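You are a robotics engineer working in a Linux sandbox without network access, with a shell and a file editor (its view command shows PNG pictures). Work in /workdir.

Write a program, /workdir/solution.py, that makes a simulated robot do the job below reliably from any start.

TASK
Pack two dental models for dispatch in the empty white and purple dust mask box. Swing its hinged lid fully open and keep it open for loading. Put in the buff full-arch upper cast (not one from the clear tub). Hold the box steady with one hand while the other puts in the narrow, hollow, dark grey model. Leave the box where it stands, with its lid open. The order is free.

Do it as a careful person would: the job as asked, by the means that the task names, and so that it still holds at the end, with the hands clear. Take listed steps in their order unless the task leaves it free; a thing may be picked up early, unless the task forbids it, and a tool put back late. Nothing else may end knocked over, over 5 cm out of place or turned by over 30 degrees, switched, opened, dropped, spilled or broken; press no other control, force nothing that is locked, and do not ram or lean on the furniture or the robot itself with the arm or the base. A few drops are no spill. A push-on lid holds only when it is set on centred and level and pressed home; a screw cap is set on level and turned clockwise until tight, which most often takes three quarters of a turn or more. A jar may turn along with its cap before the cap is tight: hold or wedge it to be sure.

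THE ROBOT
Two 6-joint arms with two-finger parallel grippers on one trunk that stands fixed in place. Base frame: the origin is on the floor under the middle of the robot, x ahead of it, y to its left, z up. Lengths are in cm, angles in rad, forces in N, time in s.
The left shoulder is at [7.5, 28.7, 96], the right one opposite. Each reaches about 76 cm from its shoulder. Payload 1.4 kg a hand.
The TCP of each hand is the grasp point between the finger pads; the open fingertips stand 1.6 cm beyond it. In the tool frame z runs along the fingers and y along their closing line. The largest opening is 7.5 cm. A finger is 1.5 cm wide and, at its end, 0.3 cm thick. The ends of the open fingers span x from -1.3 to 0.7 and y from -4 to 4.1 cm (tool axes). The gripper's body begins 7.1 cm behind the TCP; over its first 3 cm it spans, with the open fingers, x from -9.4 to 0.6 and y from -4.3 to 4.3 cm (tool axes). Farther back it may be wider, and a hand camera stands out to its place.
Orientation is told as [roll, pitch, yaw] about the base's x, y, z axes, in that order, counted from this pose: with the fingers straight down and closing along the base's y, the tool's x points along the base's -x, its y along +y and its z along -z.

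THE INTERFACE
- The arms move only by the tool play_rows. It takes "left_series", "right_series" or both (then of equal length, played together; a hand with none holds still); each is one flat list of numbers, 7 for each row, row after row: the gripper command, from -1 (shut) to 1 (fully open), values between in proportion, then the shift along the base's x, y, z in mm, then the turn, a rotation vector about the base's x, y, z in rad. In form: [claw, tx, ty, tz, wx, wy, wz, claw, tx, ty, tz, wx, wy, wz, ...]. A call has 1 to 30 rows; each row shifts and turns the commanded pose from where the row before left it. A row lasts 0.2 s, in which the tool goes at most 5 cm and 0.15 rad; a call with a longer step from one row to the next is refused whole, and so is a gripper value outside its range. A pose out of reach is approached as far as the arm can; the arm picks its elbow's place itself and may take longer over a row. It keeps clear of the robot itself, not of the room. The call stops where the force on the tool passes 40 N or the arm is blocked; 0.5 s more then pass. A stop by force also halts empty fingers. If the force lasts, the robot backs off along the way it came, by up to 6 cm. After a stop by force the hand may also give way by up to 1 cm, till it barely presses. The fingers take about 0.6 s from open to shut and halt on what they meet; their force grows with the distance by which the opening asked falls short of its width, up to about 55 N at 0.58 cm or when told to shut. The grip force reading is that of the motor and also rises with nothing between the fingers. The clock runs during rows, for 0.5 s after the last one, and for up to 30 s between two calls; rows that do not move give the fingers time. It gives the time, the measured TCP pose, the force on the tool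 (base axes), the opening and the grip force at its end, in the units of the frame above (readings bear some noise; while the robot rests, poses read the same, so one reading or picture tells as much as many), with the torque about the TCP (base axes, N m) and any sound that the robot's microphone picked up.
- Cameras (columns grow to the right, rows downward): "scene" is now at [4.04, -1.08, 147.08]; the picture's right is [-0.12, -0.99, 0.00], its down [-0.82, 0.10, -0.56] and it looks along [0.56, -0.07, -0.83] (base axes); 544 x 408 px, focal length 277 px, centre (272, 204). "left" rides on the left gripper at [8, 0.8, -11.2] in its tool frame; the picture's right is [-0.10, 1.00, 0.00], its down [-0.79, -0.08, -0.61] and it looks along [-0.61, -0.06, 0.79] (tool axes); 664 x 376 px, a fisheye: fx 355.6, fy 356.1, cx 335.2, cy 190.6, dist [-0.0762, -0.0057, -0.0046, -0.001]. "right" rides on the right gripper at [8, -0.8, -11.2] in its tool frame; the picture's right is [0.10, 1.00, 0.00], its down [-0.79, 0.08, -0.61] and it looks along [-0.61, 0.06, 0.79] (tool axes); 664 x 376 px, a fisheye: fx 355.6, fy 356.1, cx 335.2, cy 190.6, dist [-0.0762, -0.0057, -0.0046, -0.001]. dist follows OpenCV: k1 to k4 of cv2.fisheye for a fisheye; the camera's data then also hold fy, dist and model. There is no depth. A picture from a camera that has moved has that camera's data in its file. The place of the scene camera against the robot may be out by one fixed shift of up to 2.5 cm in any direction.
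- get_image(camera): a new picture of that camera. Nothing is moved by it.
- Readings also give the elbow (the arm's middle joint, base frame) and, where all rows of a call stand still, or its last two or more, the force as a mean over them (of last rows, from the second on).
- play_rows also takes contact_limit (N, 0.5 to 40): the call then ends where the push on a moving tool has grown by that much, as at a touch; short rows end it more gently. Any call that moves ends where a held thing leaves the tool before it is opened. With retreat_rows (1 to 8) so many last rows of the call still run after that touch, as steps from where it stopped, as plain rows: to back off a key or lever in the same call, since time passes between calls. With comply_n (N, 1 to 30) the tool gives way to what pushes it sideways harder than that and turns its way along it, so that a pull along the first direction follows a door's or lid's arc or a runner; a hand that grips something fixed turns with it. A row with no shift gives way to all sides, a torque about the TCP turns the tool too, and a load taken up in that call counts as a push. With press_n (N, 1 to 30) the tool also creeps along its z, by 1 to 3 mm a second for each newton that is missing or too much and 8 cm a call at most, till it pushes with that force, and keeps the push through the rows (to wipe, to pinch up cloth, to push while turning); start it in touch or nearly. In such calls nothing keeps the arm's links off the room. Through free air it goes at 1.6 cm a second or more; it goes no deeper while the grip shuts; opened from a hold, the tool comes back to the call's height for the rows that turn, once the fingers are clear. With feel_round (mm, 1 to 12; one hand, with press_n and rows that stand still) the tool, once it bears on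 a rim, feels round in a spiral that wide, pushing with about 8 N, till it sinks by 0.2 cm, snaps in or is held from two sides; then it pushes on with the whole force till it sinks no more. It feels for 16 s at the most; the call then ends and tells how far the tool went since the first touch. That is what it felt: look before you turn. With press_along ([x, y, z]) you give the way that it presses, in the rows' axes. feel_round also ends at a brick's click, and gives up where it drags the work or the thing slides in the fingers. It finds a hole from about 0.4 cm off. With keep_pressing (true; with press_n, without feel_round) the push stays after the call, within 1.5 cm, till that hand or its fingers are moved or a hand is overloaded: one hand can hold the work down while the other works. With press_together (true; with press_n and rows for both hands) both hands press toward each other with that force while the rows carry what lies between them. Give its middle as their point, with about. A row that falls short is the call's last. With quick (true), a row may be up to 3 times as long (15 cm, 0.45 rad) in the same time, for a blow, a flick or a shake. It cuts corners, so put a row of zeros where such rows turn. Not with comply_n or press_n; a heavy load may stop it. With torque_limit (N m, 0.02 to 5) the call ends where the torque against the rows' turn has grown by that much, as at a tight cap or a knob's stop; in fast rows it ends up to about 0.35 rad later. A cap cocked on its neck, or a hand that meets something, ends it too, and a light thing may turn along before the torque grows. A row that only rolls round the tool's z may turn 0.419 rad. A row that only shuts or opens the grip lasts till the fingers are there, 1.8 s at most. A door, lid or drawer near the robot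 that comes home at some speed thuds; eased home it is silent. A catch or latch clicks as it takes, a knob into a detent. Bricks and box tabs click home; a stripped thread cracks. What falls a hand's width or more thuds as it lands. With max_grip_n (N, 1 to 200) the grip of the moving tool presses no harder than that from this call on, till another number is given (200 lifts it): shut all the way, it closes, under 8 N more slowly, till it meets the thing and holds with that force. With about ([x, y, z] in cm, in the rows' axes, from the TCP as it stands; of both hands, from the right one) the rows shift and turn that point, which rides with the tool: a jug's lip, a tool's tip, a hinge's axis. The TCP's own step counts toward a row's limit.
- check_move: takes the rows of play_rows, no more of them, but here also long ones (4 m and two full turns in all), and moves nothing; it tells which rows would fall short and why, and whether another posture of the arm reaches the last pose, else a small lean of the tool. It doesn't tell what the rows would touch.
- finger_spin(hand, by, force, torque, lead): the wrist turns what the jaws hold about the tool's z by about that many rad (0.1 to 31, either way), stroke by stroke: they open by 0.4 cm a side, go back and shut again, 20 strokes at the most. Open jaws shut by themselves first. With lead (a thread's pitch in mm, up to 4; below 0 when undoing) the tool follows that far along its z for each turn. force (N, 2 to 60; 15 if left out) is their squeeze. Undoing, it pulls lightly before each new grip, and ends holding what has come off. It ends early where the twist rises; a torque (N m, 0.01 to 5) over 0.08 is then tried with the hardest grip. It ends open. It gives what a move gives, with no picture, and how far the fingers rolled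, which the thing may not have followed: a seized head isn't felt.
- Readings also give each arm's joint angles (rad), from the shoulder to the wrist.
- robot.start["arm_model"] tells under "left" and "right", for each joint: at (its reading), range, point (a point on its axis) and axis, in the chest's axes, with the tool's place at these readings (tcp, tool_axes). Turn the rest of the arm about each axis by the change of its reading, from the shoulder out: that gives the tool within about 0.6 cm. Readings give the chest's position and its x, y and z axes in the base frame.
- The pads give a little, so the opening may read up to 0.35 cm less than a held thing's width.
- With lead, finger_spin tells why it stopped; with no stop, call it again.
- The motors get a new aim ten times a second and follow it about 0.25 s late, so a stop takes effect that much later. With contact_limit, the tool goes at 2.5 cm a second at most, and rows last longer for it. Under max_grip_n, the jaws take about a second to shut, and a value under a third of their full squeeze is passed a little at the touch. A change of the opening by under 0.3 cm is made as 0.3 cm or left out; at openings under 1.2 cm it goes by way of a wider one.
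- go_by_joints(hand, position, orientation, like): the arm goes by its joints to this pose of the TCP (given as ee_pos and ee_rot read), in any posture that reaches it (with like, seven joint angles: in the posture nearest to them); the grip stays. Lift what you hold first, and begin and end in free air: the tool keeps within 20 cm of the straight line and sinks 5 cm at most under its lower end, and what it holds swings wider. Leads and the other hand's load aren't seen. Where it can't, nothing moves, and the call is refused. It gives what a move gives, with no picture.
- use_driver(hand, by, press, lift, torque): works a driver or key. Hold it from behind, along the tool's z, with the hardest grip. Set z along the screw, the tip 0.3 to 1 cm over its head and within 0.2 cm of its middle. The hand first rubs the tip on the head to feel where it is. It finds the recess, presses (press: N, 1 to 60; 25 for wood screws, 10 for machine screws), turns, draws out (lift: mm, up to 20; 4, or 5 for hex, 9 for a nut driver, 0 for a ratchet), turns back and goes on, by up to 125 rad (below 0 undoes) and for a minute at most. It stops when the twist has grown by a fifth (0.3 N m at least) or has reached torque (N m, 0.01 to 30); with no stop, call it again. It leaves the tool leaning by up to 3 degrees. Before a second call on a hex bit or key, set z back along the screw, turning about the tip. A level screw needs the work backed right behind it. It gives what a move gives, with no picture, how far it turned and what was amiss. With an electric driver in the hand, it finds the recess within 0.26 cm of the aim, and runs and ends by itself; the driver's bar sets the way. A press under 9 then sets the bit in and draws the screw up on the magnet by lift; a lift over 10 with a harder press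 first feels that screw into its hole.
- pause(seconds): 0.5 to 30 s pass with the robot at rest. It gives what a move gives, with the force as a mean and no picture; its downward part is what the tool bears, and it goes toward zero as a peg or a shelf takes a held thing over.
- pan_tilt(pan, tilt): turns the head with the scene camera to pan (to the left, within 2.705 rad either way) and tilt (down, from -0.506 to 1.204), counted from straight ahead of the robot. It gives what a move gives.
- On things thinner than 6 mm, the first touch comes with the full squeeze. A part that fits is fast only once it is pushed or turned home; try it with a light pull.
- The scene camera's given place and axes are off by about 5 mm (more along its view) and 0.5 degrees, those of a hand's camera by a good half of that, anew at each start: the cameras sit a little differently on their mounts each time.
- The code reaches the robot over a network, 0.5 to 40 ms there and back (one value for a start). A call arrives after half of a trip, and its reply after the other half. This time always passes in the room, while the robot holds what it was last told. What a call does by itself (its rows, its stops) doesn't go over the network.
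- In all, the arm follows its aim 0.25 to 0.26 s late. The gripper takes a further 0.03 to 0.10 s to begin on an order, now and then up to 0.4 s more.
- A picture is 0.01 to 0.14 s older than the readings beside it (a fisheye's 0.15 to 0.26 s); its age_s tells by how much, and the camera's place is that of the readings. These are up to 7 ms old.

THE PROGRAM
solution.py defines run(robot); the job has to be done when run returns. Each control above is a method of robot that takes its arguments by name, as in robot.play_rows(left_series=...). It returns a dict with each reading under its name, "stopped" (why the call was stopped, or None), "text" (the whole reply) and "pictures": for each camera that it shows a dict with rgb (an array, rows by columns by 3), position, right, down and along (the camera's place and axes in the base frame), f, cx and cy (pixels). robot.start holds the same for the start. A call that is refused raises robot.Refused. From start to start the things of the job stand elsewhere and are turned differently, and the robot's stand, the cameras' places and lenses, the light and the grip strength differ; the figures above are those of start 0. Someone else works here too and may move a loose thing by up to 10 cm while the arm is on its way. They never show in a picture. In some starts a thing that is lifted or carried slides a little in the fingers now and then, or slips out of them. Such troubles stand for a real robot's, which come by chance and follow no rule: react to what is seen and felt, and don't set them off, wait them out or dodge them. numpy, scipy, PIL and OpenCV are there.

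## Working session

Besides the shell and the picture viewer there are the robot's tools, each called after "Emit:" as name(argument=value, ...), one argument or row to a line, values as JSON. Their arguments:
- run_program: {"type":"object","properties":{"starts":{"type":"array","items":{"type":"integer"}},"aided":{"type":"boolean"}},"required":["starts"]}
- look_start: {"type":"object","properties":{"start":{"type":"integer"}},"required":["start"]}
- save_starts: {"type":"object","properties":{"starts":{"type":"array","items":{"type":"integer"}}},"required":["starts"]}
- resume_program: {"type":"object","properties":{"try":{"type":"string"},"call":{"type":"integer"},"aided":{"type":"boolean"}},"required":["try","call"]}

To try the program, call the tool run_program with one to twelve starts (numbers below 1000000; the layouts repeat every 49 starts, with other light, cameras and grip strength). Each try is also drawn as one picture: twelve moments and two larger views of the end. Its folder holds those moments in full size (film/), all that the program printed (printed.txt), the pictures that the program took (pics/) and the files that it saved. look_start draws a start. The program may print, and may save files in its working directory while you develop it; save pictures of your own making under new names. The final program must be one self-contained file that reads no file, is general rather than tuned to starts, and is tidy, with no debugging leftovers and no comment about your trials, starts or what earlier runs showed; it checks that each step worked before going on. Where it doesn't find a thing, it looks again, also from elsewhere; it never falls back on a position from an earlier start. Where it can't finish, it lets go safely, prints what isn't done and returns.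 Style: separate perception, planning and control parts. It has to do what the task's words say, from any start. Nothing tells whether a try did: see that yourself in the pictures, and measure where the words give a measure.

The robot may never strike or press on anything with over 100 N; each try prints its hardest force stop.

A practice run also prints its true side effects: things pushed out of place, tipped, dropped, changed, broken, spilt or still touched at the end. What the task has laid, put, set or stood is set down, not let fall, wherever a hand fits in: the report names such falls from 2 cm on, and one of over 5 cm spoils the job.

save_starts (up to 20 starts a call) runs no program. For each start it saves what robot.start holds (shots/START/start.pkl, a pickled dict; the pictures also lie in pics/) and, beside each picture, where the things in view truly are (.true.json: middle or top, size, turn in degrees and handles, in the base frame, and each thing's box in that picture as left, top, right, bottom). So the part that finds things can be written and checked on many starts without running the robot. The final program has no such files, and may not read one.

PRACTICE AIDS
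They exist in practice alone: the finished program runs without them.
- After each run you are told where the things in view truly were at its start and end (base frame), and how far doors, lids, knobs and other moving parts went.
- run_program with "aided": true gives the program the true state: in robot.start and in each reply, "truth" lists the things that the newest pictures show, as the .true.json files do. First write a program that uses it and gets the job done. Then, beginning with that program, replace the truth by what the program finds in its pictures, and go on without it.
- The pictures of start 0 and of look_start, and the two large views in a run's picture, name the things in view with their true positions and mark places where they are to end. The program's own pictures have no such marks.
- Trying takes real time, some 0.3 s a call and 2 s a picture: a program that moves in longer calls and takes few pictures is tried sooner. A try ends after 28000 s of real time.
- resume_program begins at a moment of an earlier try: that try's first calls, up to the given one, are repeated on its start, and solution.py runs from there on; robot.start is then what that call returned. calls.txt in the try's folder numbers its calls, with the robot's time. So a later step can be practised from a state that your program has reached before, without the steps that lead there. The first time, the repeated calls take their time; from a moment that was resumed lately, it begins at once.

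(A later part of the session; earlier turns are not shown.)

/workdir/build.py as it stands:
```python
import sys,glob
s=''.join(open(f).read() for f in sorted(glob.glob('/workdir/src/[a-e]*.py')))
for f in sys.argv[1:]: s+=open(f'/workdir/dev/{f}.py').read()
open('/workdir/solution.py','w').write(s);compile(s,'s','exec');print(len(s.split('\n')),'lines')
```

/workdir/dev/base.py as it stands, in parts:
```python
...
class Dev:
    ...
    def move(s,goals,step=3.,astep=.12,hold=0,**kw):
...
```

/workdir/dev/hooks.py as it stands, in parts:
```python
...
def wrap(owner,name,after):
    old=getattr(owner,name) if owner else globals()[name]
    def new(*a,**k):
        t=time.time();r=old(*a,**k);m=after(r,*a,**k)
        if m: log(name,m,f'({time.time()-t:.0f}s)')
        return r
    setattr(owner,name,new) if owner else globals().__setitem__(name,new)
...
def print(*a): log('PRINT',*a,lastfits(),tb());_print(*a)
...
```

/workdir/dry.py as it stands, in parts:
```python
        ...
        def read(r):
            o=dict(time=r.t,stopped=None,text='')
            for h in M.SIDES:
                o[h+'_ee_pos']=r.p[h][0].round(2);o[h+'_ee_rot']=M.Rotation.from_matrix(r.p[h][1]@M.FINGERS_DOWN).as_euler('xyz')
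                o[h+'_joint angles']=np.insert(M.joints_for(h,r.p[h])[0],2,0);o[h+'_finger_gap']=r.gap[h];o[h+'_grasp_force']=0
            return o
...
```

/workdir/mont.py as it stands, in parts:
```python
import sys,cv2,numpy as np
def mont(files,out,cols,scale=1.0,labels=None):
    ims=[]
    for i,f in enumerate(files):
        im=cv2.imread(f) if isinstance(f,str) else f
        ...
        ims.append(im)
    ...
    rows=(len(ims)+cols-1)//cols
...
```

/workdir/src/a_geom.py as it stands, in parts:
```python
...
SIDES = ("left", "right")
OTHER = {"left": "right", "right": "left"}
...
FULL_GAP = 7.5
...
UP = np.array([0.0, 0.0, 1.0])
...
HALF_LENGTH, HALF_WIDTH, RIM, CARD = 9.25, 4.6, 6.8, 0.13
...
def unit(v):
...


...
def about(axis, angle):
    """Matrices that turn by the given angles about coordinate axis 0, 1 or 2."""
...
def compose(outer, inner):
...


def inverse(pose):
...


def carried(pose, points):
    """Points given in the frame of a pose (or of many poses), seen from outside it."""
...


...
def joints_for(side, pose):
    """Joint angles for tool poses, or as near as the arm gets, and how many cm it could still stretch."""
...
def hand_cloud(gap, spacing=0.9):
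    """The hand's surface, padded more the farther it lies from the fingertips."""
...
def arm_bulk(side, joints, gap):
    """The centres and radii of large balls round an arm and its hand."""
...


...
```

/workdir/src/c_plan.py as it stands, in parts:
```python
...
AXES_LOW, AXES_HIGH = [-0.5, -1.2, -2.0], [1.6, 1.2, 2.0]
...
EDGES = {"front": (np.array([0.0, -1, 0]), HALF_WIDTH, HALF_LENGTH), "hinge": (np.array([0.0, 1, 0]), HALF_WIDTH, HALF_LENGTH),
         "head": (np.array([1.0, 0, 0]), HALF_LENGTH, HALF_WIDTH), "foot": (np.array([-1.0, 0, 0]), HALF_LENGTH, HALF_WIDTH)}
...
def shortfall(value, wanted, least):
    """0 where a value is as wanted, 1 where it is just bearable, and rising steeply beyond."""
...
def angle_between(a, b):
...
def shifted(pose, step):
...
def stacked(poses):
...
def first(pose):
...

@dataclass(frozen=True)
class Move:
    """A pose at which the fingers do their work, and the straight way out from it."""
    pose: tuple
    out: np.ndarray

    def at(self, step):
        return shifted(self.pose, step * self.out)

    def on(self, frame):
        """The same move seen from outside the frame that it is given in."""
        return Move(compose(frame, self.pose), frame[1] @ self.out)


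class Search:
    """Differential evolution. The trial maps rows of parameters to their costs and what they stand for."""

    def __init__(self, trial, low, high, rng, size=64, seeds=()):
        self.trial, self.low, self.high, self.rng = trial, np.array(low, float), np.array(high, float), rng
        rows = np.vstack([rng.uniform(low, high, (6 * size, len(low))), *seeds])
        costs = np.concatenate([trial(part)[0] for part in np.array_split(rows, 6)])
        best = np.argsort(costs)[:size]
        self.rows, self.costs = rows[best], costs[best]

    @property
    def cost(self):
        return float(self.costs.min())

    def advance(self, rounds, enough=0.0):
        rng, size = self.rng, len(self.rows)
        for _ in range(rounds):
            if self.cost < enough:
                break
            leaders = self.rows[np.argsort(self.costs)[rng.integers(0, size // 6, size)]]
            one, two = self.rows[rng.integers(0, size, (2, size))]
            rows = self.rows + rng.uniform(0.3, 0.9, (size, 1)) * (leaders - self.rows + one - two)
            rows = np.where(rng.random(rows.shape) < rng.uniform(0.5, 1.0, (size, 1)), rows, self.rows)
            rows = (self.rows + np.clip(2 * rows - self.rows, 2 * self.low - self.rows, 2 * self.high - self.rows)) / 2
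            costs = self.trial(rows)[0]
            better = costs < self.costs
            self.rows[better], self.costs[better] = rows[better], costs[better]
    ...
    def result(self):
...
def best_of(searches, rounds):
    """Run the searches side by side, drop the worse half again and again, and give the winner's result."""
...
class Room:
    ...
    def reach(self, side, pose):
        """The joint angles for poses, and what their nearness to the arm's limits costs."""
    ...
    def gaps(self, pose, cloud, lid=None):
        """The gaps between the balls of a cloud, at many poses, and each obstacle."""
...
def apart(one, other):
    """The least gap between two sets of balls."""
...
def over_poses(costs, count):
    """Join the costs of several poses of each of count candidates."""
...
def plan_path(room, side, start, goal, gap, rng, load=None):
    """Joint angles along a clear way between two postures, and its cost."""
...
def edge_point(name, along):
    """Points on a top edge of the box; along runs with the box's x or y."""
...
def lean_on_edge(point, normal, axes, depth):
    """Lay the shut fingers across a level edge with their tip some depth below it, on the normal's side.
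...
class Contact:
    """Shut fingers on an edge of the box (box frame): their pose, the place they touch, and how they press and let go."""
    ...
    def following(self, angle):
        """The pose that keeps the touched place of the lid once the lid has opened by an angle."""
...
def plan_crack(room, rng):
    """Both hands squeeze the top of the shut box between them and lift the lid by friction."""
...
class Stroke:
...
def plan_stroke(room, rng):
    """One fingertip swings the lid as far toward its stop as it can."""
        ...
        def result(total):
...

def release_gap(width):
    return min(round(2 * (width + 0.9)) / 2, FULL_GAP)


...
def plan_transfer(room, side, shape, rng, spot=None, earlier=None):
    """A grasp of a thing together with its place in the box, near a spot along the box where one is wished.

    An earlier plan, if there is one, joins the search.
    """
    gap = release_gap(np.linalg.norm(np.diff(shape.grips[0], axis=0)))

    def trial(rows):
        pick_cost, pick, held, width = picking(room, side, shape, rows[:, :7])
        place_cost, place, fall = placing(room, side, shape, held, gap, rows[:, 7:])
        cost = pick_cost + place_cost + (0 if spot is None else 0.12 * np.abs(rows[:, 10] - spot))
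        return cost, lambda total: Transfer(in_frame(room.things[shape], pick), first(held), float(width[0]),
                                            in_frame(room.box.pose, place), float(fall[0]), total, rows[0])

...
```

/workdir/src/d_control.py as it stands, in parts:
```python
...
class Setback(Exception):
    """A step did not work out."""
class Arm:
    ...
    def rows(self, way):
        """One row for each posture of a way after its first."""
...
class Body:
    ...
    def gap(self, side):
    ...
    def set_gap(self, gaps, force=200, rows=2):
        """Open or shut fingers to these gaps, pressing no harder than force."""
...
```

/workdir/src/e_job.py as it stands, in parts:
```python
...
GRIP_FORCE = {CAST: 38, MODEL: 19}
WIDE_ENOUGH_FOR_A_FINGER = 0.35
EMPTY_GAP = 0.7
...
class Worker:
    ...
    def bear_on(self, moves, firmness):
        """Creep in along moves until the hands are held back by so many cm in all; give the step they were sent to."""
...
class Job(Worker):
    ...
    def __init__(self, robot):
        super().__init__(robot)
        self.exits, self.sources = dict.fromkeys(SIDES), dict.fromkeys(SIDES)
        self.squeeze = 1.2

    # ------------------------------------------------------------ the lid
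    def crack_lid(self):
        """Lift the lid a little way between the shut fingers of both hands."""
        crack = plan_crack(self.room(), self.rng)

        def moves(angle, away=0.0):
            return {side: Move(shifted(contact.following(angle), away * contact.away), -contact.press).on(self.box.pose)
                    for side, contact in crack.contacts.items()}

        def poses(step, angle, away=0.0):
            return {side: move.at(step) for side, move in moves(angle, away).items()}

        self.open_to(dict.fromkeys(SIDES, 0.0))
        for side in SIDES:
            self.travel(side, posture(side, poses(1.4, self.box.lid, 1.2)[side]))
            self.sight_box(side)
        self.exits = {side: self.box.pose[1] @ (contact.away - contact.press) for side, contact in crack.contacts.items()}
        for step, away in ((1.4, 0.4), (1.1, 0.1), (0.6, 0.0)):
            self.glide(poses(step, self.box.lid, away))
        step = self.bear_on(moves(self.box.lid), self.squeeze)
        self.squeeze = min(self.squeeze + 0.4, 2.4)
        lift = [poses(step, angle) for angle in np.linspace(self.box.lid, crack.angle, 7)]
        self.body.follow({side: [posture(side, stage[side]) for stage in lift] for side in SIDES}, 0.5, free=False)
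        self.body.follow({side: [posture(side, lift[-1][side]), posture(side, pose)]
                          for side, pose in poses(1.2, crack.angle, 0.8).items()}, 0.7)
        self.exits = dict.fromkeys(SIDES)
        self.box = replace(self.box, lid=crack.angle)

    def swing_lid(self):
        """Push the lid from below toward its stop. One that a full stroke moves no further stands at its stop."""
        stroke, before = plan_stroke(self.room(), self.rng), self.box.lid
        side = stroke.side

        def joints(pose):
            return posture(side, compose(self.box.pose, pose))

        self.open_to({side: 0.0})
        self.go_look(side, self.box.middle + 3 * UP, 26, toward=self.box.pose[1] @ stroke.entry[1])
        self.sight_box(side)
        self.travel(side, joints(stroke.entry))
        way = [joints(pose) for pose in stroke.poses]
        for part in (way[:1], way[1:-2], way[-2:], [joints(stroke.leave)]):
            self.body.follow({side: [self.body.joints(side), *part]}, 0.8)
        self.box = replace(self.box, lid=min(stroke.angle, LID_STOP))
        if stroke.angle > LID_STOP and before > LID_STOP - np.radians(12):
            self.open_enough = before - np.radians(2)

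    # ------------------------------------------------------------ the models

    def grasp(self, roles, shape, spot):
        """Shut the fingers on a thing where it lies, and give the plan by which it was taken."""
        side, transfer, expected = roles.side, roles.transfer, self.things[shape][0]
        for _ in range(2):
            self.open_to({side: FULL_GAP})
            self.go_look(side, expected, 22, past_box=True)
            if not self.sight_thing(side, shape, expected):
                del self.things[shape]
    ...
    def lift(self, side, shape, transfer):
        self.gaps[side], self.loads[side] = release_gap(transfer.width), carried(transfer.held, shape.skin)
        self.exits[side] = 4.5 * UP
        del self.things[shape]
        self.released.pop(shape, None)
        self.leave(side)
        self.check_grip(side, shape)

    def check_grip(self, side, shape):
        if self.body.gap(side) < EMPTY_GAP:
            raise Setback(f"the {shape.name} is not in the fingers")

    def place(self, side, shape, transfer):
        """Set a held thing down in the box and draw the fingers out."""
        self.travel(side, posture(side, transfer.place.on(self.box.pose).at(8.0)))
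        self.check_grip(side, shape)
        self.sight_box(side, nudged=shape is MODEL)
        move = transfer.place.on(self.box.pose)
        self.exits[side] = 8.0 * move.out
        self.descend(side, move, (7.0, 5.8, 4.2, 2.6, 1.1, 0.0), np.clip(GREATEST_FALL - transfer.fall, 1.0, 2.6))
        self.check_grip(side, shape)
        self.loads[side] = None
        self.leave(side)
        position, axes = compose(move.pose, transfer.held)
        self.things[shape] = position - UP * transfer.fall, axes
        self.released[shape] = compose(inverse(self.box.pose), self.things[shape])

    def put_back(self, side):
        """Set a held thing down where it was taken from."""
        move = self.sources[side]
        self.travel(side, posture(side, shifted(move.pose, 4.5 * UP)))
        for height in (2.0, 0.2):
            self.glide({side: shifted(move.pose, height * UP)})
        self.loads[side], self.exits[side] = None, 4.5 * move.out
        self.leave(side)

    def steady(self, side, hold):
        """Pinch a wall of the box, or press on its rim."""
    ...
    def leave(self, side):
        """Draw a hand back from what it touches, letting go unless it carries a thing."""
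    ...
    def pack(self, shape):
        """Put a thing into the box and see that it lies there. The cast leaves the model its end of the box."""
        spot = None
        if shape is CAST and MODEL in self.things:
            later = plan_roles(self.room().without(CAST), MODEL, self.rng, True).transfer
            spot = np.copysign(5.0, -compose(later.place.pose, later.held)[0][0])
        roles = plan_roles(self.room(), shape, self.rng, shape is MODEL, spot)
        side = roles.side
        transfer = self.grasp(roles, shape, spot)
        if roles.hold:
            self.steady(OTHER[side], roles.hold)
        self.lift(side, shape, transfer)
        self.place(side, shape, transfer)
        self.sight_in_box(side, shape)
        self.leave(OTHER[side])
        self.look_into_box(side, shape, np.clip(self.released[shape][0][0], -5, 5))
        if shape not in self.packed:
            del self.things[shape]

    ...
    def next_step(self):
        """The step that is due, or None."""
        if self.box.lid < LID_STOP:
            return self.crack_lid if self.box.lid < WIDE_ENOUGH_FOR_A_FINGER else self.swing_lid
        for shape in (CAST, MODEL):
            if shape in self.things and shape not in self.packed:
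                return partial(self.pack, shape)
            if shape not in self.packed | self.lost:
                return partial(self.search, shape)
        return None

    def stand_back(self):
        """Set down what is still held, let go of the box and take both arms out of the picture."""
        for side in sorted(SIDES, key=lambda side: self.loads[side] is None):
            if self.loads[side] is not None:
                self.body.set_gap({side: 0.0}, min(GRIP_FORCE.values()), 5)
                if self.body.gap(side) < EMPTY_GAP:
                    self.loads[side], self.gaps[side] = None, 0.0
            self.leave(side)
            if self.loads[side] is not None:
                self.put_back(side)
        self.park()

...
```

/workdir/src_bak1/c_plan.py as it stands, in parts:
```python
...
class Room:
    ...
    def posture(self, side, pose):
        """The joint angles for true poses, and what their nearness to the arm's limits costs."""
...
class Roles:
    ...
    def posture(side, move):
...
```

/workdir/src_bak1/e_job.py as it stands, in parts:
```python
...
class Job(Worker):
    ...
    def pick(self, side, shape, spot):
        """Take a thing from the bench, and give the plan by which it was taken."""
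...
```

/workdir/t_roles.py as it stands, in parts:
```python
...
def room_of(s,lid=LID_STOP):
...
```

View /workdir/v/b.png

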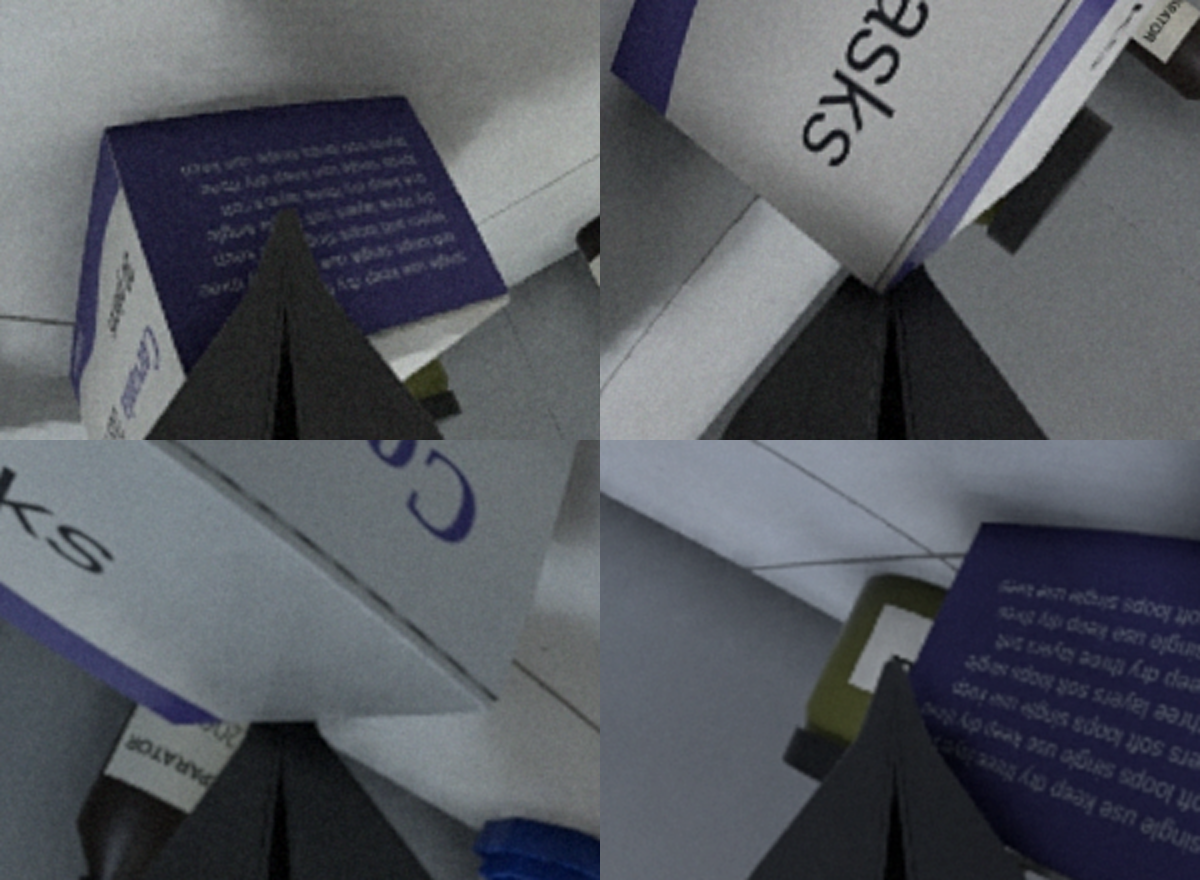

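```bash
cd /workdir && cat lib.py | cut -c1-200; cat t_roles.py | cut -c1-200; sed -n 1,135p src/a_geom.py
```

```text
import glob,pickle,json,time,sys
for f in sorted(glob.glob('/workdir/src/[a-e]*.py')): exec(compile(open(f).read(),f,'exec'))
from mont import mont
np.set_printoptions(precision=2,suppress=True,linewidth=200)
def readpose(r,h): return np.array(r[h+'_ee_pos'],float),Rotation.from_euler('xyz',r[h+'_ee_rot']).as_matrix()@FINGERS_DOWN
def loadsnap(f):
    """-> S, view, true box, offset"""
    S=pickle.load(open(f,'rb'));h=S['name'];r=S['read']
    rj=lambda k:np.delete(np.array(r[k+'_joint angles'],float),2)
    B={k:Bias(k) for k in SIDES}
    if 'bias' in S:
        for k in SIDES: B[k].overall,B[k].local,B[k].covariance=S['bias'][k]
    arms=[arm_bulk(k,rj(k)+B[k].local,round(r[k+'_finger_gap'])) for k in SIDES if k!=h]
    if h=='scene': v=View(S['cam'],arms);off=Offset(*(S['head'] if 'head' in S else S['off']['scene']))
    else:
        hand=readpose(r,h),rj(h),r[h+'_finger_gap']
        m=S['mounts'].get(h)
        if m is None or not np.any(m): m=mount_shift(View(S['cam'],arms,*hand))
        v=View(S['cam'],arms,*hand,m);off=B[h].offset(v) if 'bias' in S else Offset(*S['off'][h])
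    S['B']=B
    b=S['truth'].get('dust mask box');l=S['truth'].get('dust mask box lid')
    return S,v,(Box(*b['centre'][:2],np.radians(b['yaw']),np.radians(l['now'])) if b and l else None),off
def drawbox(v,s,im=None,col=(0,255,0),gain=1.3):
    if im is None:
        im=np.clip(v.rgb[...,::-1]*gain,0,255).astype(np.uint8)
        cs,_=cv2.findContours(v.own.astype(np.uint8),cv2.RETR_LIST,cv2.CHAIN_APPROX_NONE);cv2.drawContours(im,cs,-1,(255,255,0),1)
    f=BoxFitter(v);st=np.concatenate([[s.box.x,s.box.y,s.box.yaw,s.box.lid],s.offset.shift,s.offset.turn])
    P,cam,(px,_)=f._locate(st);r=box_surface(cam[0],unit(P-cam[0]),s.box.lid)[0]
    for p in px[r>np.linalg.norm(P-cam[0],axis=1)-.35]: cv2.circle(im,tuple(int(x) for x in np.round(p)),0 if v.tool is None else 1,col,-1)
    return im
def layout(s):
    T={}
    for f in glob.glob(f'/workdir/shots/{s}/pics/*.true.json'):
        for t in json.load(open(f))['things']: T[t['name']]=t
    b=T['dust mask box'];return Box(*b['centre'][:2],np.radians(b['yaw'])),T
from lib import *
from multiprocessing import Pool
def room_of(s,lid=LID_STOP):
    b,T=layout(s);P=lambda n:(np.array([*T[n]['centre'][:2],75.3]),about(2,np.radians(T[n]['yaw'])))
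    return Room(replace(b,lid=lid),dict.fromkeys(SIDES,np.zeros(6)),{CAST:P('buff upper cast'),MODEL:P('hollow printed model')},None,{h:(PARK[h],0.0) for h in SIDES})
def d(r,sh):
    t=r.transfer;p=compose(t.place.pose,t.held);low=carried(t.pick.pose,hand_cloud(sh.gap).centres)[:,2].min()+1.3
    g=sh.grips[min(int(t.row[6]*4),3)];mg=pad_margin(repeated(t.pick.pose),(g-UP)[None])[0]
    return f"{r.side[0]} {t.cost:4.1f} lo{low:.1f} m{mg:+.1f} f{t.fall:.1f} x{p[0][0]:+.0f} u{p[1][2,2]:+.1f} "+(f"{'pinch' if r.hold.gap else 'PRESS'} {r.hold.cost:.1f}" if r.hold else '')
def one(s):
    rng=np.random.default_rng(s);t0=time.time();room=room_of(s)
    later=plan_roles(room.without(CAST),MODEL,rng,True)
    spot=np.copysign(5.0,-compose(later.transfer.place.pose,later.transfer.held)[0][0])
    c=plan_roles(room,CAST,rng,False,spot);p=compose(room.box.pose,compose(c.transfer.place.pose,c.transfer.held))
    room=replace(room,things={**room.things,CAST:(p[0]-UP*c.transfer.fall,p[1])})
    m=plan_roles(room,MODEL,rng,True)
    L=[]
    for r in (c,m):
        t=carried(room.box.pose,np.array([np.clip(compose(r.transfer.place.pose,r.transfer.held)[0][0],-5,5),0,2.]))
        pose,k=plan_look(room,r.side,t,24,6.0,rng,past_box=True);eye=carried(pose,LENS)
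        f=room.distances_of(t+unit(eye-t)*np.arange(1,22,.3)[:,None]);L.append(f"{k:.1f}/{np.minimum(f['walls'],f['lid']).min():.1f}")
    return f"{s:2d} cast {d(c,CAST)}| model {d(m,MODEL)} look {' '.join(L)} {time.time()-t0:.0f}s"
if __name__=='__main__':
    for r in Pool(2).imap(one,[int(s) for s in sys.argv[1:]]): print(r,flush=True)
"""Pack two dental models into the dust mask box.

The lid lies flush on the box, so one hand backs the box while a finger of the other drags the
lid's edge up; a fingertip then swings the lid to its stop. The cast is set down inside, and the
dark model follows while the other hand pinches the box by its wall.

Parts: geometry, perception, planning, control, and the job that joins them.
Lengths are in cm and angles in rad. A pose is a pair (position, rotation matrix).
"""
from dataclasses import dataclass, replace
from functools import cached_property, lru_cache, partial

import cv2
import numpy as np
from scipy import ndimage
from scipy.linalg import block_diag
from scipy.spatial import ConvexHull
from scipy.spatial.transform import Rotation

# =====================================================================================
# Geometry: the arms, the hand and the things of the job
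# =====================================================================================

SIDES = ("left", "right")
OTHER = {"left": "right", "right": "left"}
JOINT_SIGN = {"left": -1.0, "right": 1.0}
SHOULDER = {"left": np.array([6.0, 30.0, 96.0]), "right": np.array([6.0, -30.0, 96.0])}
SHOULDER_OFFSET, UPPER_ARM, FOREARM, WRIST_LINK, FOREARM_BEND = 2.0, 26.4, 25.225, 7.4, 1.811
WRIST_IN_TOOL = np.array([-4.4, 0.0, -16.63])
JOINT_LOW = np.array([-2.583, -1.536, 0.035, -1.536, 0.035, -2.059])
JOINT_HIGH = np.array([3.019, 2.059, 3.054, 1.536, 3.107, 2.059])
FINGERS_DOWN = np.diag([-1.0, 1.0, -1.0])
TRUNK_FRONT, TRUNK_HALF_WIDTH, TRUNK_TOP = 15.5, 42.0, 108.0
FULL_GAP = 7.5
TIP = np.array([-0.4, 0.0, 1.65])
LENS = np.array([8.0, 0.0, -11.2])
LENS_TILT = 0.657
UP = np.array([0.0, 0.0, 1.0])

# Sections through one finger: tool z, least and greatest tool x, thickness.
FINGER = np.array([[1.65, -1.1, 0.3, 0.35], [0.0, -2.6, 0.4, 0.7], [-2.0, -4.4, 0.55, 1.15],
                   [-4.0, -6.7, 0.7, 2.0], [-5.5, -9.6, 0.8, 2.7], [-7.2, -9.8, 0.9, 2.8]])

BENCH_Z = 74.0
HALF_LENGTH, HALF_WIDTH, RIM, CARD = 9.25, 4.6, 6.8, 0.13
LID_DEPTH = 2 * HALF_WIDTH
LID_STOP = np.radians(110)


def unit(v):
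    v = np.asarray(v, float)
    return v / np.maximum(np.linalg.norm(v, axis=-1, keepdims=True), 1e-9)


def rotation(vector):
    """Matrices for rotation vectors of any leading shape."""
    vector = np.asarray(vector, float)
    return Rotation.from_rotvec(vector.reshape(-1, 3)).as_matrix().reshape(vector.shape + (3,))


def turn_between(first_axes, second_axes):
    return Rotation.from_matrix(second_axes @ transposed(first_axes)).as_rotvec()


def about(axis, angle):
    """Matrices that turn by the given angles about coordinate axis 0, 1 or 2."""
    angle = np.asarray(angle, float)
    matrix = np.zeros(angle.shape + (3, 3))
    i, j = (axis + 1) % 3, (axis + 2) % 3
    matrix[..., axis, axis] = 1
    matrix[..., i, i] = matrix[..., j, j] = np.cos(angle)
    matrix[..., j, i] = np.sin(angle)
    matrix[..., i, j] = -np.sin(angle)
    return matrix


def turned(matrix, vector):
    return (matrix @ np.asarray(vector, float)[..., None])[..., 0]


def transposed(matrix):
    return np.swapaxes(matrix, -1, -2)


def compose(outer, inner):
    return outer[0] + turned(outer[1], inner[0]), outer[1] @ inner[1]


def inverse(pose):
    back = transposed(pose[1])
    return -turned(back, pose[0]), back


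def carried(pose, points):
    """Points given in the frame of a pose (or of many poses), seen from outside it."""
    return points @ transposed(pose[1]).astype(points.dtype) + pose[0][..., None, :].astype(points.dtype)


def tip_of(pose):
    return pose[0] + turned(pose[1], TIP)


def wrapped(angle):
    return (angle + np.pi) % (2 * np.pi) - np.pi


def tool_axes(heading, lean, sway, roll):
    """Tool axes that lean outward along a heading, sway to its side and roll about the fingers."""
    return about(2, heading) @ about(1, -np.asarray(lean)) @ about(0, sway) @ FINGERS_DOWN @ about(2, roll)


def joints_for(side, pose):
    """Joint angles for tool poses, or as near as the arm gets, and how many cm it could still stretch."""
    position, axes = pose
    sign = JOINT_SIGN[side]
    wrist = position + axes @ WRIST_IN_TOOL - SHOULDER[side]
    heading = np.arctan2(wrist[..., 1], wrist[..., 0])
    cos, sin = np.cos(heading)[..., None], np.sin(heading)[..., None]
    outward = axes[..., 0, :] * cos + axes[..., 1, :] * sin
    across = axes[..., 1, :] * cos - axes[..., 0, :] * sin
    pitch = np.arctan2(axes[..., 2, 2], outward[..., 2])
    out = np.hypot(wrist[..., 0], wrist[..., 1]) - SHOULDER_OFFSET - WRIST_LINK * np.cos(pitch)
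    up = wrist[..., 2] - WRIST_LINK * np.sin(pitch)
    spare, slope = UPPER_ARM + FOREARM - np.hypot(out, up), np.arctan2(up, out)
    span = UPPER_ARM + FOREARM - np.maximum(spare, 0.2)
    excess = UPPER_ARM ** 2 - FOREARM ** 2
    at_shoulder = np.arccos(np.clip((span ** 2 + excess) / (2 * UPPER_ARM * span), -1, 1))
    at_wrist = np.arccos(np.clip((span ** 2 - excess) / (2 * FOREARM * span), -1, 1))
    lift = np.pi / 2 - slope - at_shoulder
    elbow = FOREARM_BEND - lift - slope + at_wrist
    joints = np.stack([sign * heading, lift, elbow, np.pi / 2 - lift - elbow - pitch,
                       np.pi / 2 - sign * np.arcsin(np.clip(across[..., 2], -1, 1)),
                       sign * np.arctan2(across[..., 0], across[..., 1])], -1)
    return joints, spare
```

```bash
cd /workdir && export OMP_NUM_THREADS=1 OPENBLAS_NUM_THREADS=1 && python build.py hooks && cat > t_cr.py <<'EOF'
import lib
from t_roles import *
def allof(searches,rounds): return [s.advance(150).result() for s in searches]
lib.best_of=allof
def one(s):
    room=room_of(s,0.0);R=plan_crack(room,np.random.default_rng(s))
    b=room.box
    return f"{s:2d} ({b.x:.0f},{b.y:.0f},{np.degrees(b.yaw):4.0f}) "+' | '.join(f"{min(R[i].cost,R[i+1].cost):5.2f}" for i in range(0,len(R),2))
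if __name__=='__main__':
    for r in Pool(2).imap(one,[int(s) for s in sys.argv[1:]] or range(40)): print(r,flush=True)
EOF
time python t_cr.py
```

```text
2333 lines
 0 (63,-5, 156)  0.00 |  7.66 |  2.18 |  8.11
 1 (62,-0, -90)  0.45 |  0.00 |  2.22 |  2.13
 2 (70,5, -49)  0.13 |  0.57 |  3.62 |  5.74
 3 (60,-4, 175)  0.00 | 12.44 |  2.10 | 15.18
 4 (63,2,-131)  0.00 |  0.00 |  3.91 |  1.47
 5 (59,-3,  35)  0.00 |  0.63 |  2.53 |  2.33
 6 (61,-3,  87)  2.90 |  0.00 |  1.66 |  1.49
 7 (56,-1,-110)  0.00 |  0.00 |  2.13 |  2.13
 8 (51,2,  53)  0.00 |  0.00 |  2.06 |  2.19
 9 (52,2, -45)  0.00 |  0.00 |  2.06 |  2.10
10 (69,1,  93) 19.66 |  0.00 |  1.73 |  1.58
11 (67,9,  81) 16.40 |  0.01 |  1.50 |  2.65
12 (63,-4,  33)  0.01 |  1.46 |  8.12 |  2.60
13 (58,-2,-146)  0.00 |  0.00 |  2.06 |  2.06
14 (66,0, -51)  0.00 |  0.00 |  2.13 |  5.95
15 (58,9, 116)  0.00 |  0.00 |  2.63 |  2.06
16 (59,4, -59)  0.00 |  0.00 |  2.19 |  2.64
17 (62,0,  39)  0.00 |  0.60 |  2.44 |  2.36
18 (58,12, -65)  0.00 |  0.00 |  2.13 |  2.63
19 (64,-4, 121)  0.05 |  0.00 |  4.62 |  1.76
20 (50,-6, -50)  0.00 |  0.00 |  1.74 |  2.09
21 (48,-4,-155)  0.00 |  0.00 |  2.06 |  2.06
22 (64,8, 160)  0.00 | 23.28 |  2.99 | 26.55
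23 (56,-4,-118)  0.00 |  0.00 |  2.14 |  2.07
24 (65,2,  66)  0.14 |  0.14 |  1.85 |  3.99
25 (52,6, -58)  0.00 |  0.00 |  2.09 |  2.08
26 (58,-4,-176)  0.00 |  9.69 |  2.06 | 12.95
27 (60,4,-131)  0.00 |  0.00 |  2.13 |  2.06
28 (61,4, -90)  0.35 |  0.00 |  2.13 |  2.14
29 (50,2, -81)  0.00 |  0.00 |  2.13 |  2.13
30 (61,5, -90)  0.35 |  0.00 |  2.13 |  2.00
31 (59,6, -78)  0.01 |  0.00 |  2.13 |  2.23
32 (50,-3,  96)  0.00 |  0.00 |  1.74 |  2.06
33 (69,6, -55)  2.73 |  0.07 |  2.19 | 11.03
34 (69,-3, -31)  0.01 | 15.76 | 18.79 |  4.16
35 (56,-3, -39)  0.00 |  0.00 |  2.06 |  2.06
36 (62,-0,  61)  0.00 |  0.00 |  1.47 |  3.17
37 (52,2, 104)  0.00 |  0.00 |  1.50 |  2.06
38 (64,7,   0)  0.00 | 19.93 | 22.96 |  2.12
39 (57,-1,-103)  0.00 |  0.00 |  2.13 |  2.20
real	5m17.158s
user	10m9.879s
sys	0m0.196s
```

```bash
cd /workdir && cp -r src src_bak4 && python - <<'EOF'
import re
p='src/c_plan.py';s=open(p).read()
old=s[s.index("@dataclass(frozen=True)\nclass Crack:"):s.index("@dataclass(frozen=True)\nclass Stroke:")]
new='''@dataclass(frozen=True)
class Crack:
    """The two hands' contacts, how many cm they are to be pressed together, and the angle that they lift the lid to."""
    contacts: dict
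    squeeze: float
    angle: float
    cost: float


def plan_crack(room, rng):
    """Both hands squeeze the top of the shut box between them and lift the lid by friction.

    The lid slips less between its front and its hinge than between its ends.
    """
    room = replace(room, arms=None)
    to_box = inverse(room.box.pose)

    def trial(rows, edges):
        angle, by_ends = rows[:, 0], "head" in edges.values()
        own = dict(zip(SIDES, (rows[:, 1:7], rows[:, 7:])))
        points = {side: edge_point(edges[side], own[side][:, 0] * (EDGES[edges[side]][2] - 0.7)) for side in SIDES}
        cost, contacts, bulks = shortfall(angle, 0.7, 0.3) * 0.5 + 3.5 * by_ends, {}, []
        for side in SIDES:
            _, depth, down = own[side][:, :3].T
            normal, point = EDGES[edges[side]][0], points[side]
            axes = to_box[1] @ room.axes(side, carried(room.box.pose, point), own[side][:, 3:])
            pose, slope, overlap = lean_on_edge(point, normal, axes, depth)
            away = normal * np.cos(slope)[:, None] + UP * np.sin(slope)[:, None]
            press = unit(points[OTHER[side]] - point)
            cost = cost + overlap + shortfall((EDGES[edges[side]][2] - 0.7) * (1 - np.abs(own[side][:, 0])), 1.0, 0.1)
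            if edges[side] == "hinge":
                press = unit(press - UP * down[:, None])
                cost += shortfall(slope, 0.2, 0.0) + shortfall(angle_between(press, -away), 0.3, 0.65) + 0.3 * down ** 2
            else:
                cost += shortfall(slope, 0.2 if by_ends else 0.27, 0.1) + shortfall(angle_between(press + 0.1 * UP, -away), 0.42, 0.75)
            if by_ends:
                last_slope = lean_on_edge(point, normal, about(0, angle) @ axes, depth)[1]
                cost += shortfall(HALF_WIDTH - point[:, 1], 6.0, 3.0) + shortfall(np.maximum(slope, last_slope), 0.22, 0.6)
            contacts[side] = Contact(pose, point, press, away)
            lids = np.concatenate([0 * angle, angle / 2, angle])
            poses = compose(room.box.pose, stacked([shifted(contacts[side].following(share * angle), press * 0.2)
                                                    for share in (0, 0.5, 1)]))
            cost += over_poses(room.cost(side, poses, 0.0, 0.9, 0.3, hand_cloud(0.0, 1.3), lids,
                                         {"walls": -3.5, "lid": -3.5}), len(rows))
            entry = shifted(pose, 1.2 * away - 1.4 * press)
            cost += 0.5 * room.reach(side, compose(room.box.pose, entry))[1]
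            bulks.append(arm_bulk(side, posture(side, poses), 0.0))
        cost += over_poses(shortfall(apart(*bulks), 3.5, 1.5), len(rows))
        return cost, lambda total: Crack({side: Contact(first(c.pose), c.point[0], c.press[0], c.away[0])
                                          for side, c in contacts.items()}, 1.7 if by_ends else 1.2, float(angle[0]), total)

    pairs = [("front", "hinge"), ("front", "hinge"), ("head", "foot")]
    low, high = [0.35] + 2 * ([-1, 0.6, 0] + AXES_LOW), [0.8] + 2 * ([1, 3, 1.6] + AXES_HIGH)
    return best_of([Search(lambda rows, edges=dict(zip(SIDES, pair[::order])): trial(rows, edges), low, high, rng)
                    for pair in pairs for order in (1, -1)], 70)


'''
s=s.replace(old,new)
s=s.replace('''def release_gap(width):
    return min(round(2 * (width + 0.9)) / 2, FULL_GAP)''','''def release_gap(held_gap):
    return min(np.ceil(2 * (held_gap + 0.8)) / 2, FULL_GAP)''')
s=s.replace("gap = release_gap(np.linalg.norm(np.diff(shape.grips[0], axis=0)))","gap = release_gap(np.linalg.norm(np.diff(shape.grips[0], axis=0)) + 0.3)")
open(p,'w').write(s)
p='src/e_job.py';s=open(p).read()
s=s.replace("        self.squeeze = 1.2\n","        self.cracks = 0\n")
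s=s.replace('''        step = self.bear_on(moves(self.box.lid), self.squeeze)
        self.squeeze = min(self.squeeze + 0.4, 2.4)
''','''        step = self.bear_on(moves(self.box.lid), crack.squeeze + 0.3 * min(self.cracks, 2))
        self.cracks += 1
''')
open(p,'w').write(s)
EOF
cat > t_cr.py <<'EOF'
from t_roles import *
def one(s):
    room=room_of(s,0.0);t=time.time();c=plan_crack(room,np.random.default_rng(s))
    b=room.box
    o=f"{s:2d} ({b.x:.0f},{b.y:.0f},{np.degrees(b.yaw):4.0f}) {c.cost:.2f} ang {np.degrees(c.angle):.0f} "+' '.join(f"{k.point[:2].round(1)} b{np.degrees(np.arcsin(k.away[2])):.0f} sp{joints_for(h,compose(b.pose,k.following(c.angle)))[1]:.1f}" for h,k in c.contacts.items())+f" {time.time()-t:.0f}s |"
    for a in (10,14,18):
        k=plan_stroke(room_of(s,np.radians(a)),np.random.default_rng(0));o+=f" {a}:{k.side[0]} {k.cost:.1f}->{np.degrees(k.angle):.0f}"
    return o
if __name__=='__main__':
    for r in Pool(2).imap(one,[int(s) for s in sys.argv[1:]] or range(40)): print(r,flush=True)
EOF
export OMP_NUM_THREADS=1 OPENBLAS_NUM_THREADS=1; python t_cr.py 6 10 11 33 1 28 2 24
```

```text
 6 (61,-3,  87) 2.90 ang 44 [-7.6  4.6] b13 sp9.2 [-7.7 -4.6] b39 sp4.0 10s | 10:r 2.9->117 14:r 1.8->117 18:r 1.5->117
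10 (69,1,  93) 3.50 ang 44 [ 9.2 -2. ] b12 sp4.3 [-9.2 -2.3] b12 sp4.4 11s | 10:l 8.7->117 14:l 7.5->116 18:l 3.7->117
11 (67,9,  81) 3.50 ang 42 [ 9.2 -2.1] b12 sp6.4 [-9.2 -1.8] b12 sp4.1 10s | 10:r 4.3->117 14:r 3.7->117 18:r 1.9->117
33 (69,6, -55) 2.47 ang 20 [-6.3  4.6] b31 sp2.8 [-1.8 -4.6] b7 sp0.8 9s | 10:l 1.3->117 14:l 0.7->117 18:l 0.4->117
 1 (62,-0, -90) 0.46 ang 24 [ 5.5 -4.6] b15 sp7.8 [7.7 4.6] b49 sp3.2 10s | 10:r 0.8->117 14:l 0.6->117 18:l 0.0->117
28 (61,4, -90) 0.32 ang 29 [-7.6  4.6] b45 sp3.3 [-5.6 -4.6] b15 sp3.6 9s | 10:l 1.2->117 14:l 0.6->117 18:l 0.3->117
 2 (70,5, -49) 0.12 ang 31 [-7.1  4.6] b20 sp3.0 [-4.8 -4.6] b14 sp1.5 11s | 10:r 1.1->112 14:l 0.9->117 18:l 0.5->117
24 (65,2,  66) 0.60 ang 41 [-7.2  4.6] b13 sp3.8 [-7.6 -4.6] b31 sp4.5 10s | 10:r 2.1->117 14:r 1.1->114 18:r 1.1->117
```

```bash
cd /workdir && python - <<'EOF'
p='src/e_job.py';s=open(p).read()
s=s.replace('''    def swing_lid(self):
        """Push the lid from below toward its stop. One that a full stroke moves no further stands at its stop."""
        stroke, before = plan_stroke(self.room(), self.rng), self.box.lid
        side = stroke.side
''','''    def swing_lid(self, stroke):
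        """Push the lid from below toward its stop. One that a full stroke moves no further stands at its stop."""
        side, before = stroke.side, self.box.lid
''')
s=s.replace('''    # ------------------------------------------------------------ the models
''','''    def open_lid(self):
        """Swing the lid if a finger gets under it, and else crack it."""
        stroke = plan_stroke(self.room(), self.rng) if self.box.lid > BARELY_AJAR else None
        if stroke and (stroke.cost < 1.2 or self.box.lid > WELL_AJAR):
            self.swing_lid(stroke)
        else:
            self.crack_lid()

    # ------------------------------------------------------------ the models
''')
s=s.replace("WIDE_ENOUGH_FOR_A_FINGER = 0.35","BARELY_AJAR, WELL_AJAR = 0.22, 0.35")
s=s.replace("return self.crack_lid if self.box.lid < WIDE_ENOUGH_FOR_A_FINGER else self.swing_lid","return self.open_lid")
s=s.replace("release_gap(transfer.width), carried","release_gap(self.body.gap(side)), carried")
s=s.replace('''    def check_grip(self, side, shape):
''','''    def feel_for_load(self, side, load):
        """Shut the fingers gently, and note whether they hold this load or nothing."""
        self.body.set_gap({side: 0.0}, min(GRIP_FORCE.values()), 5)
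        self.loads[side] = load
        if self.body.gap(side) < EMPTY_GAP:
            self.loads[side], self.gaps[side] = None, 0.0

    def check_grip(self, side, shape):
''')
s=s.replace('''        self.loads[side] = None
        self.leave(side)
        position, axes''','''        load, self.loads[side] = self.loads[side], None
        self.leave(side)
        self.feel_for_load(side, load)
        if self.loads[side] is not None:
            raise Setback(f"the {shape.name} did not leave the fingers")
        position, axes''')
s=s.replace('''                self.body.set_gap({side: 0.0}, min(GRIP_FORCE.values()), 5)
                if self.body.gap(side) < EMPTY_GAP:
                    self.loads[side], self.gaps[side] = None, 0.0
''','''                self.feel_for_load(side, self.loads[side])
''')
s=s.replace("self.loads[side], self.exits[side] = None, 4.5 * move.out","self.loads[side], self.gaps[side], self.exits[side] = None, min(self.gaps[side] + 1.0, FULL_GAP), 4.5 * move.out")
s=s.replace('''        transfer = self.grasp(roles, shape, spot)
        if roles.hold:
            self.steady(OTHER[side], roles.hold)
''','''        steady_first = roles.hold and bars_the_holder(self.room(), roles, shape, self.rng)
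        if steady_first:
            self.steady(OTHER[side], roles.hold)
        transfer = self.grasp(roles, shape, spot)
        if roles.hold and not steady_first:
            self.steady(OTHER[side], roles.hold)
''')
open(p,'w').write(s)
p='src/c_plan.py';s=open(p).read()
s+='''

def bars_the_holder(room, roles, shape, rng):
    """Whether the arm that takes a thing would be in the other's way to its hold."""
    side, holder = roles.side, OTHER[roles.side]
    picking_arm = posture(side, roles.transfer.pick.on(room.things[shape]).pose), shape.gap
    goal = posture(holder, roles.hold.move.on(room.box.pose).at(4.5))
    room = replace(room, arms={**room.arms, side: picking_arm})
    return plan_path(room, holder, room.arms[holder][0], goal, roles.hold.gap, rng)[1] > 1.0
'''
open(p,'w').write(s)
EOF
cat dry.py | cut -c1-220
```

```text
# offline dry run: ideal arms, perception replaced by the layout's truth. usage: dry.py starts...
import sys,os,glob,json,pickle,time,importlib.util,numpy as np
from multiprocessing import Pool
def one(s):
    os.makedirs(f'/tmp/dry{s}',exist_ok=True);os.chdir(f'/tmp/dry{s}')
    src=''.join(open(f).read() for f in sorted(glob.glob('/workdir/src/[a-e]*.py')))
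    import types;M=types.ModuleType('sol');sys.modules['sol']=M;g=M.__dict__;exec(compile(src,'sol','exec'),g)
    T={t['name']:t for f in glob.glob(f'/workdir/shots/{s}/pics/*.true.json') for t in json.load(open(f))['things']}
    b=T['dust mask box'];P=lambda n:(np.array([*T[n]['centre'][:2],75.3]),M.about(2,np.radians(T[n]['yaw'])))
    st=pickle.load(open(f'/workdir/shots/{s}/start.pkl','rb'))
    class R:
        Refused=KeyError
        def __init__(r):
            r.start=st;r.t=0;r.gap=dict.fromkeys(M.SIDES,7.5);r.width={}
            r.p={h:(np.array(st[h+'_ee_pos']),M.Rotation.from_euler('xyz',st[h+'_ee_rot']).as_matrix()@M.FINGERS_DOWN) for h in M.SIDES}
        def read(r):
            o=dict(time=r.t,stopped=None,text='')
            for h in M.SIDES:
                o[h+'_ee_pos']=r.p[h][0].round(2);o[h+'_ee_rot']=M.Rotation.from_matrix(r.p[h][1]@M.FINGERS_DOWN).as_euler('xyz')
                o[h+'_joint angles']=np.insert(M.joints_for(h,r.p[h])[0],2,0);o[h+'_finger_gap']=r.gap[h];o[h+'_grasp_force']=0
            return o
        def play_rows(r,max_grip_n=200,**k):
            for h in M.SIDES:
                rows=np.reshape(k.get(h+'_series',[]),(-1,7));assert len(rows)<=30
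                for row in rows:
                    assert np.linalg.norm(row[1:4])<=50 and np.linalg.norm(row[4:])<=.15 and abs(row[0])<=1
                    r.p[h]=r.p[h][0]+row[1:4]/10,M.rotation(row[4:])@r.p[h][1]
                    if row[0]>-1: r.width.pop(h,0)
                    elif 15<max_grip_n<100: r.width[h]=W['width']
                    r.gap[h]=max((row[0]+1)*3.75,r.width.get(h,0))
                if len(rows): n=len(rows)
            r.t+=.2*n+.5;return r.read()
        def pan_tilt(r,**k): return r.read()
    W={};M.JOINT_FRICTION=M.JOINT_FRICTION*0;M.FRICTION_PER_CM_OF_REACH=M.JOINT_FRICTION;Wk=M.Worker
    def calibrate(j):
        j.box=M.Box(*b['centre'][:2],np.radians(b['yaw']));j.things={M.CAST:P('buff upper cast'),M.MODEL:P('hollow printed model')}
        for h in M.SIDES: j.go_look(h,j.box.middle,28)
        j.park();j.calibrated=True
    Wk.calibrate=calibrate;Wk.survey=lambda j:j.move_box(j.box);Wk.sight_box=lambda j,*a,**k:None;Wk.sight_thing=lambda j,*a,**k:True;Wk.sight_closely=lambda j,*a,**k:True
    Wk.sight_in_box=lambda j,c,sh:(j.packed.add(sh),True)[1]
    if hasattr(Wk,'sight_held'): Wk.sight_held=lambda j,side,sh,held:held
    pt=M.plan_transfer
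    def ptw(*a,**k): r=pt(*a,**k);W['width']=r.width;return r
    M.plan_transfer=ptw
    H=open('/workdir/dev/hooks.py').read().replace("if n=='get_image'","if 0").replace("if G.get('watch') and","if 0 and").replace("SHOTS=True","SHOTS=False");exec(compile(H,'hooks','exec'),g)
    t=time.time();M.run(R());L=open('log.txt').read().split('\n')
    keep=[l.split('] ',1)[-1] for l in L if any(w in l for w in('plan_path','plan_look','PRINT','Error','plan_roles'))]
    tr=[l.split('] ',1)[-1].split(' at')[0][14:]+' x'+l.split('[')[2].split()[0] for l,m in zip(L,L[1:]) if 'plan_transfer' in l and ('sight_closely' in m or 'plan_path' in m)]
    ho=[l.split('plan_holds ')[1][:9] for l in L if 'plan_holds' in l]
    import re
    return re.sub(r' \(\d+s\)|plan_|buff |dark ','',f"{s:2d} {time.time()-t:.0f}s {'; '.join(keep)} || {'; '.join(tr)}")
if __name__=='__main__':
    for r in Pool(2,maxtasksperchild=1).imap(one,[int(x) for x in sys.argv[1:]]): print(r,flush=True)
```

```bash
cd /workdir && export OMP_NUM_THREADS=1 OPENBLAS_NUM_THREADS=1 && sed -i "s/elif 15<max_grip_n<100: r.width/elif 15<max_grip_n<100 and r.p[h][0][2]<79: r.width/; s/'Error','plan_roles'/'Error','plan_roles','bars'/" dry.py && cat >> dev/hooks.py <<'EOF'
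wrap(None,'bars_the_holder',lambda r,*a:r and 'STEADY FIRST')
EOF
timeout 570 python dry.py 12 0 24 33 10 36
```

```text
12 241s roles model r 11.3 press 6.4; roles cast r 3.5 ; roles model r 12.0 press 6.4; path l cost 38.6; bars_the_holder STEADY FIRST; path r cost 2.8 || r cast 3.30 fall 3.2 x-2.6; r model 5.55 fall 3.6 x2.4
 0 201s roles model l 12.2 pinch 0.0; roles cast r 4.7 ; roles model l 9.7 press 5.2 || r cast 4.61 fall 3.6 x2.9; l model 4.44 fall 2.9 x-3.3
24 164s roles model l 8.9 pinch 0.4; roles cast r 6.1 ; roles model l 8.7 pinch 0.2 || r cast 6.04 fall 3.8 x-3.5; l model 8.52 fall 3.8 x5.2
33 129s roles model l 2.3 pinch 1.4; roles cast r 5.3 ; roles model l 3.2 pinch 1.4; path l cost 1.5 || r cast 4.96 fall 3.3 x0.1; l model 1.72 fall 2.3 x-5.5
10 132s roles model l 9.0 press 5.0; roles cast r 17.4 ; roles model l 9.7 press 5.0; path l cost 11.8; path l cost 12.1 || r cast 16.83 fall 2.7 x-4.7; l model 4.65 fall 3.3 x5.5
36 162s roles model r 4.7 pinch 3.2; roles cast r 5.1 ; roles model r 5.0 pinch 2.9; path r cost 1.9 || r cast 4.92 fall 3.5 x-2.5; r model 2.13 fall 2.4 x-5.6
```

```bash
cd /workdir && grep -v "plan_transfer\|plan_holds" /tmp/dry10/log.txt | tail -22 | cut -c1-160; python build.py hooks x7
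```

```text
[49] descend r [-0.2 -0.  -0. ] [-0. -0. -0.] [-0. -0. -0.] [-0. -0. -0.] [-0. -0. -0.] [-0. -0. -0.]
[52] set_gap r gap 0.0 F 0 (0s)
[52] sight_in_box #0 r True [69.3 -3.5 75.4] 133 up-0.0    (0s)
[53] sight_in_box #0 r True [69.3 -3.5 75.4] 133 up-0.0    (0s)
[55] survey #0 box 68.9 1.1 93 lid 110   d[48.8 11.3 75.3] 138 up1.0 b[69.3 -3.5 75.4] 133 up-0.0 |   (0s)
[55] plan_roles dark model l 9.7 press 5.0 (29s)
[58] sight_thing #0 l True [48.8 11.3 75.3] 138 up1.0  (0s)
[60] sight_closely #0 l True [48.8 11.3 75.3] 138 up1.0  (0s)
[65] descend l [-0. -0.  0.] [-0. -0.  0.] [-0. -0.  0.] [-0. -0.  0.] [-0. -0.  0.]
[67] set_gap l gap 2.4505101509685696 F 0 (0s)
[69] sight_box #0 r box 68.9 1.1 93 lid 110  [0. 0. 0. 0. 0. 0.] d[0. 0. 0.]  (0s)
[72] descend r [-0. -0. -0.] [-0. -0. -0.] [-0. -0. -0.]
[80] bear_on -1.8 r [-0. -0. -0.] (0s)
[81] plan_path l cost 11.8 (7s)
[84] sight_box #0 l box 68.9 1.1 93 lid 110  [0. 0. 0. 0. 0. 0.] d[0. 0. 0.]  (0s)
[90] descend l [-0. -0. -0.] [-0. -0. -0.] [-0. -0. -0.] [-0. -0. -0.] [-0. -0. -0.] [-0. -0. -0.]
[93] set_gap l gap 0.0 F 0 (0s)
[93] sight_in_box #0 l True [69.2  6.6 75.4] -162 up-0.3    (0s)
[95] plan_path l cost 12.1 (6s)
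[98] sight_in_box #0 l True [69.2  6.6 75.4] -162 up-0.3    (0s)
[101] survey #0 box 68.9 1.1 93 lid 110   b[69.3 -3.5 75.4] 133 up-0.0 d[69.2  6.6 75.4] -162 up-0.3 |   (0s)
[101] END 243.90000000000003
2378 lines
```

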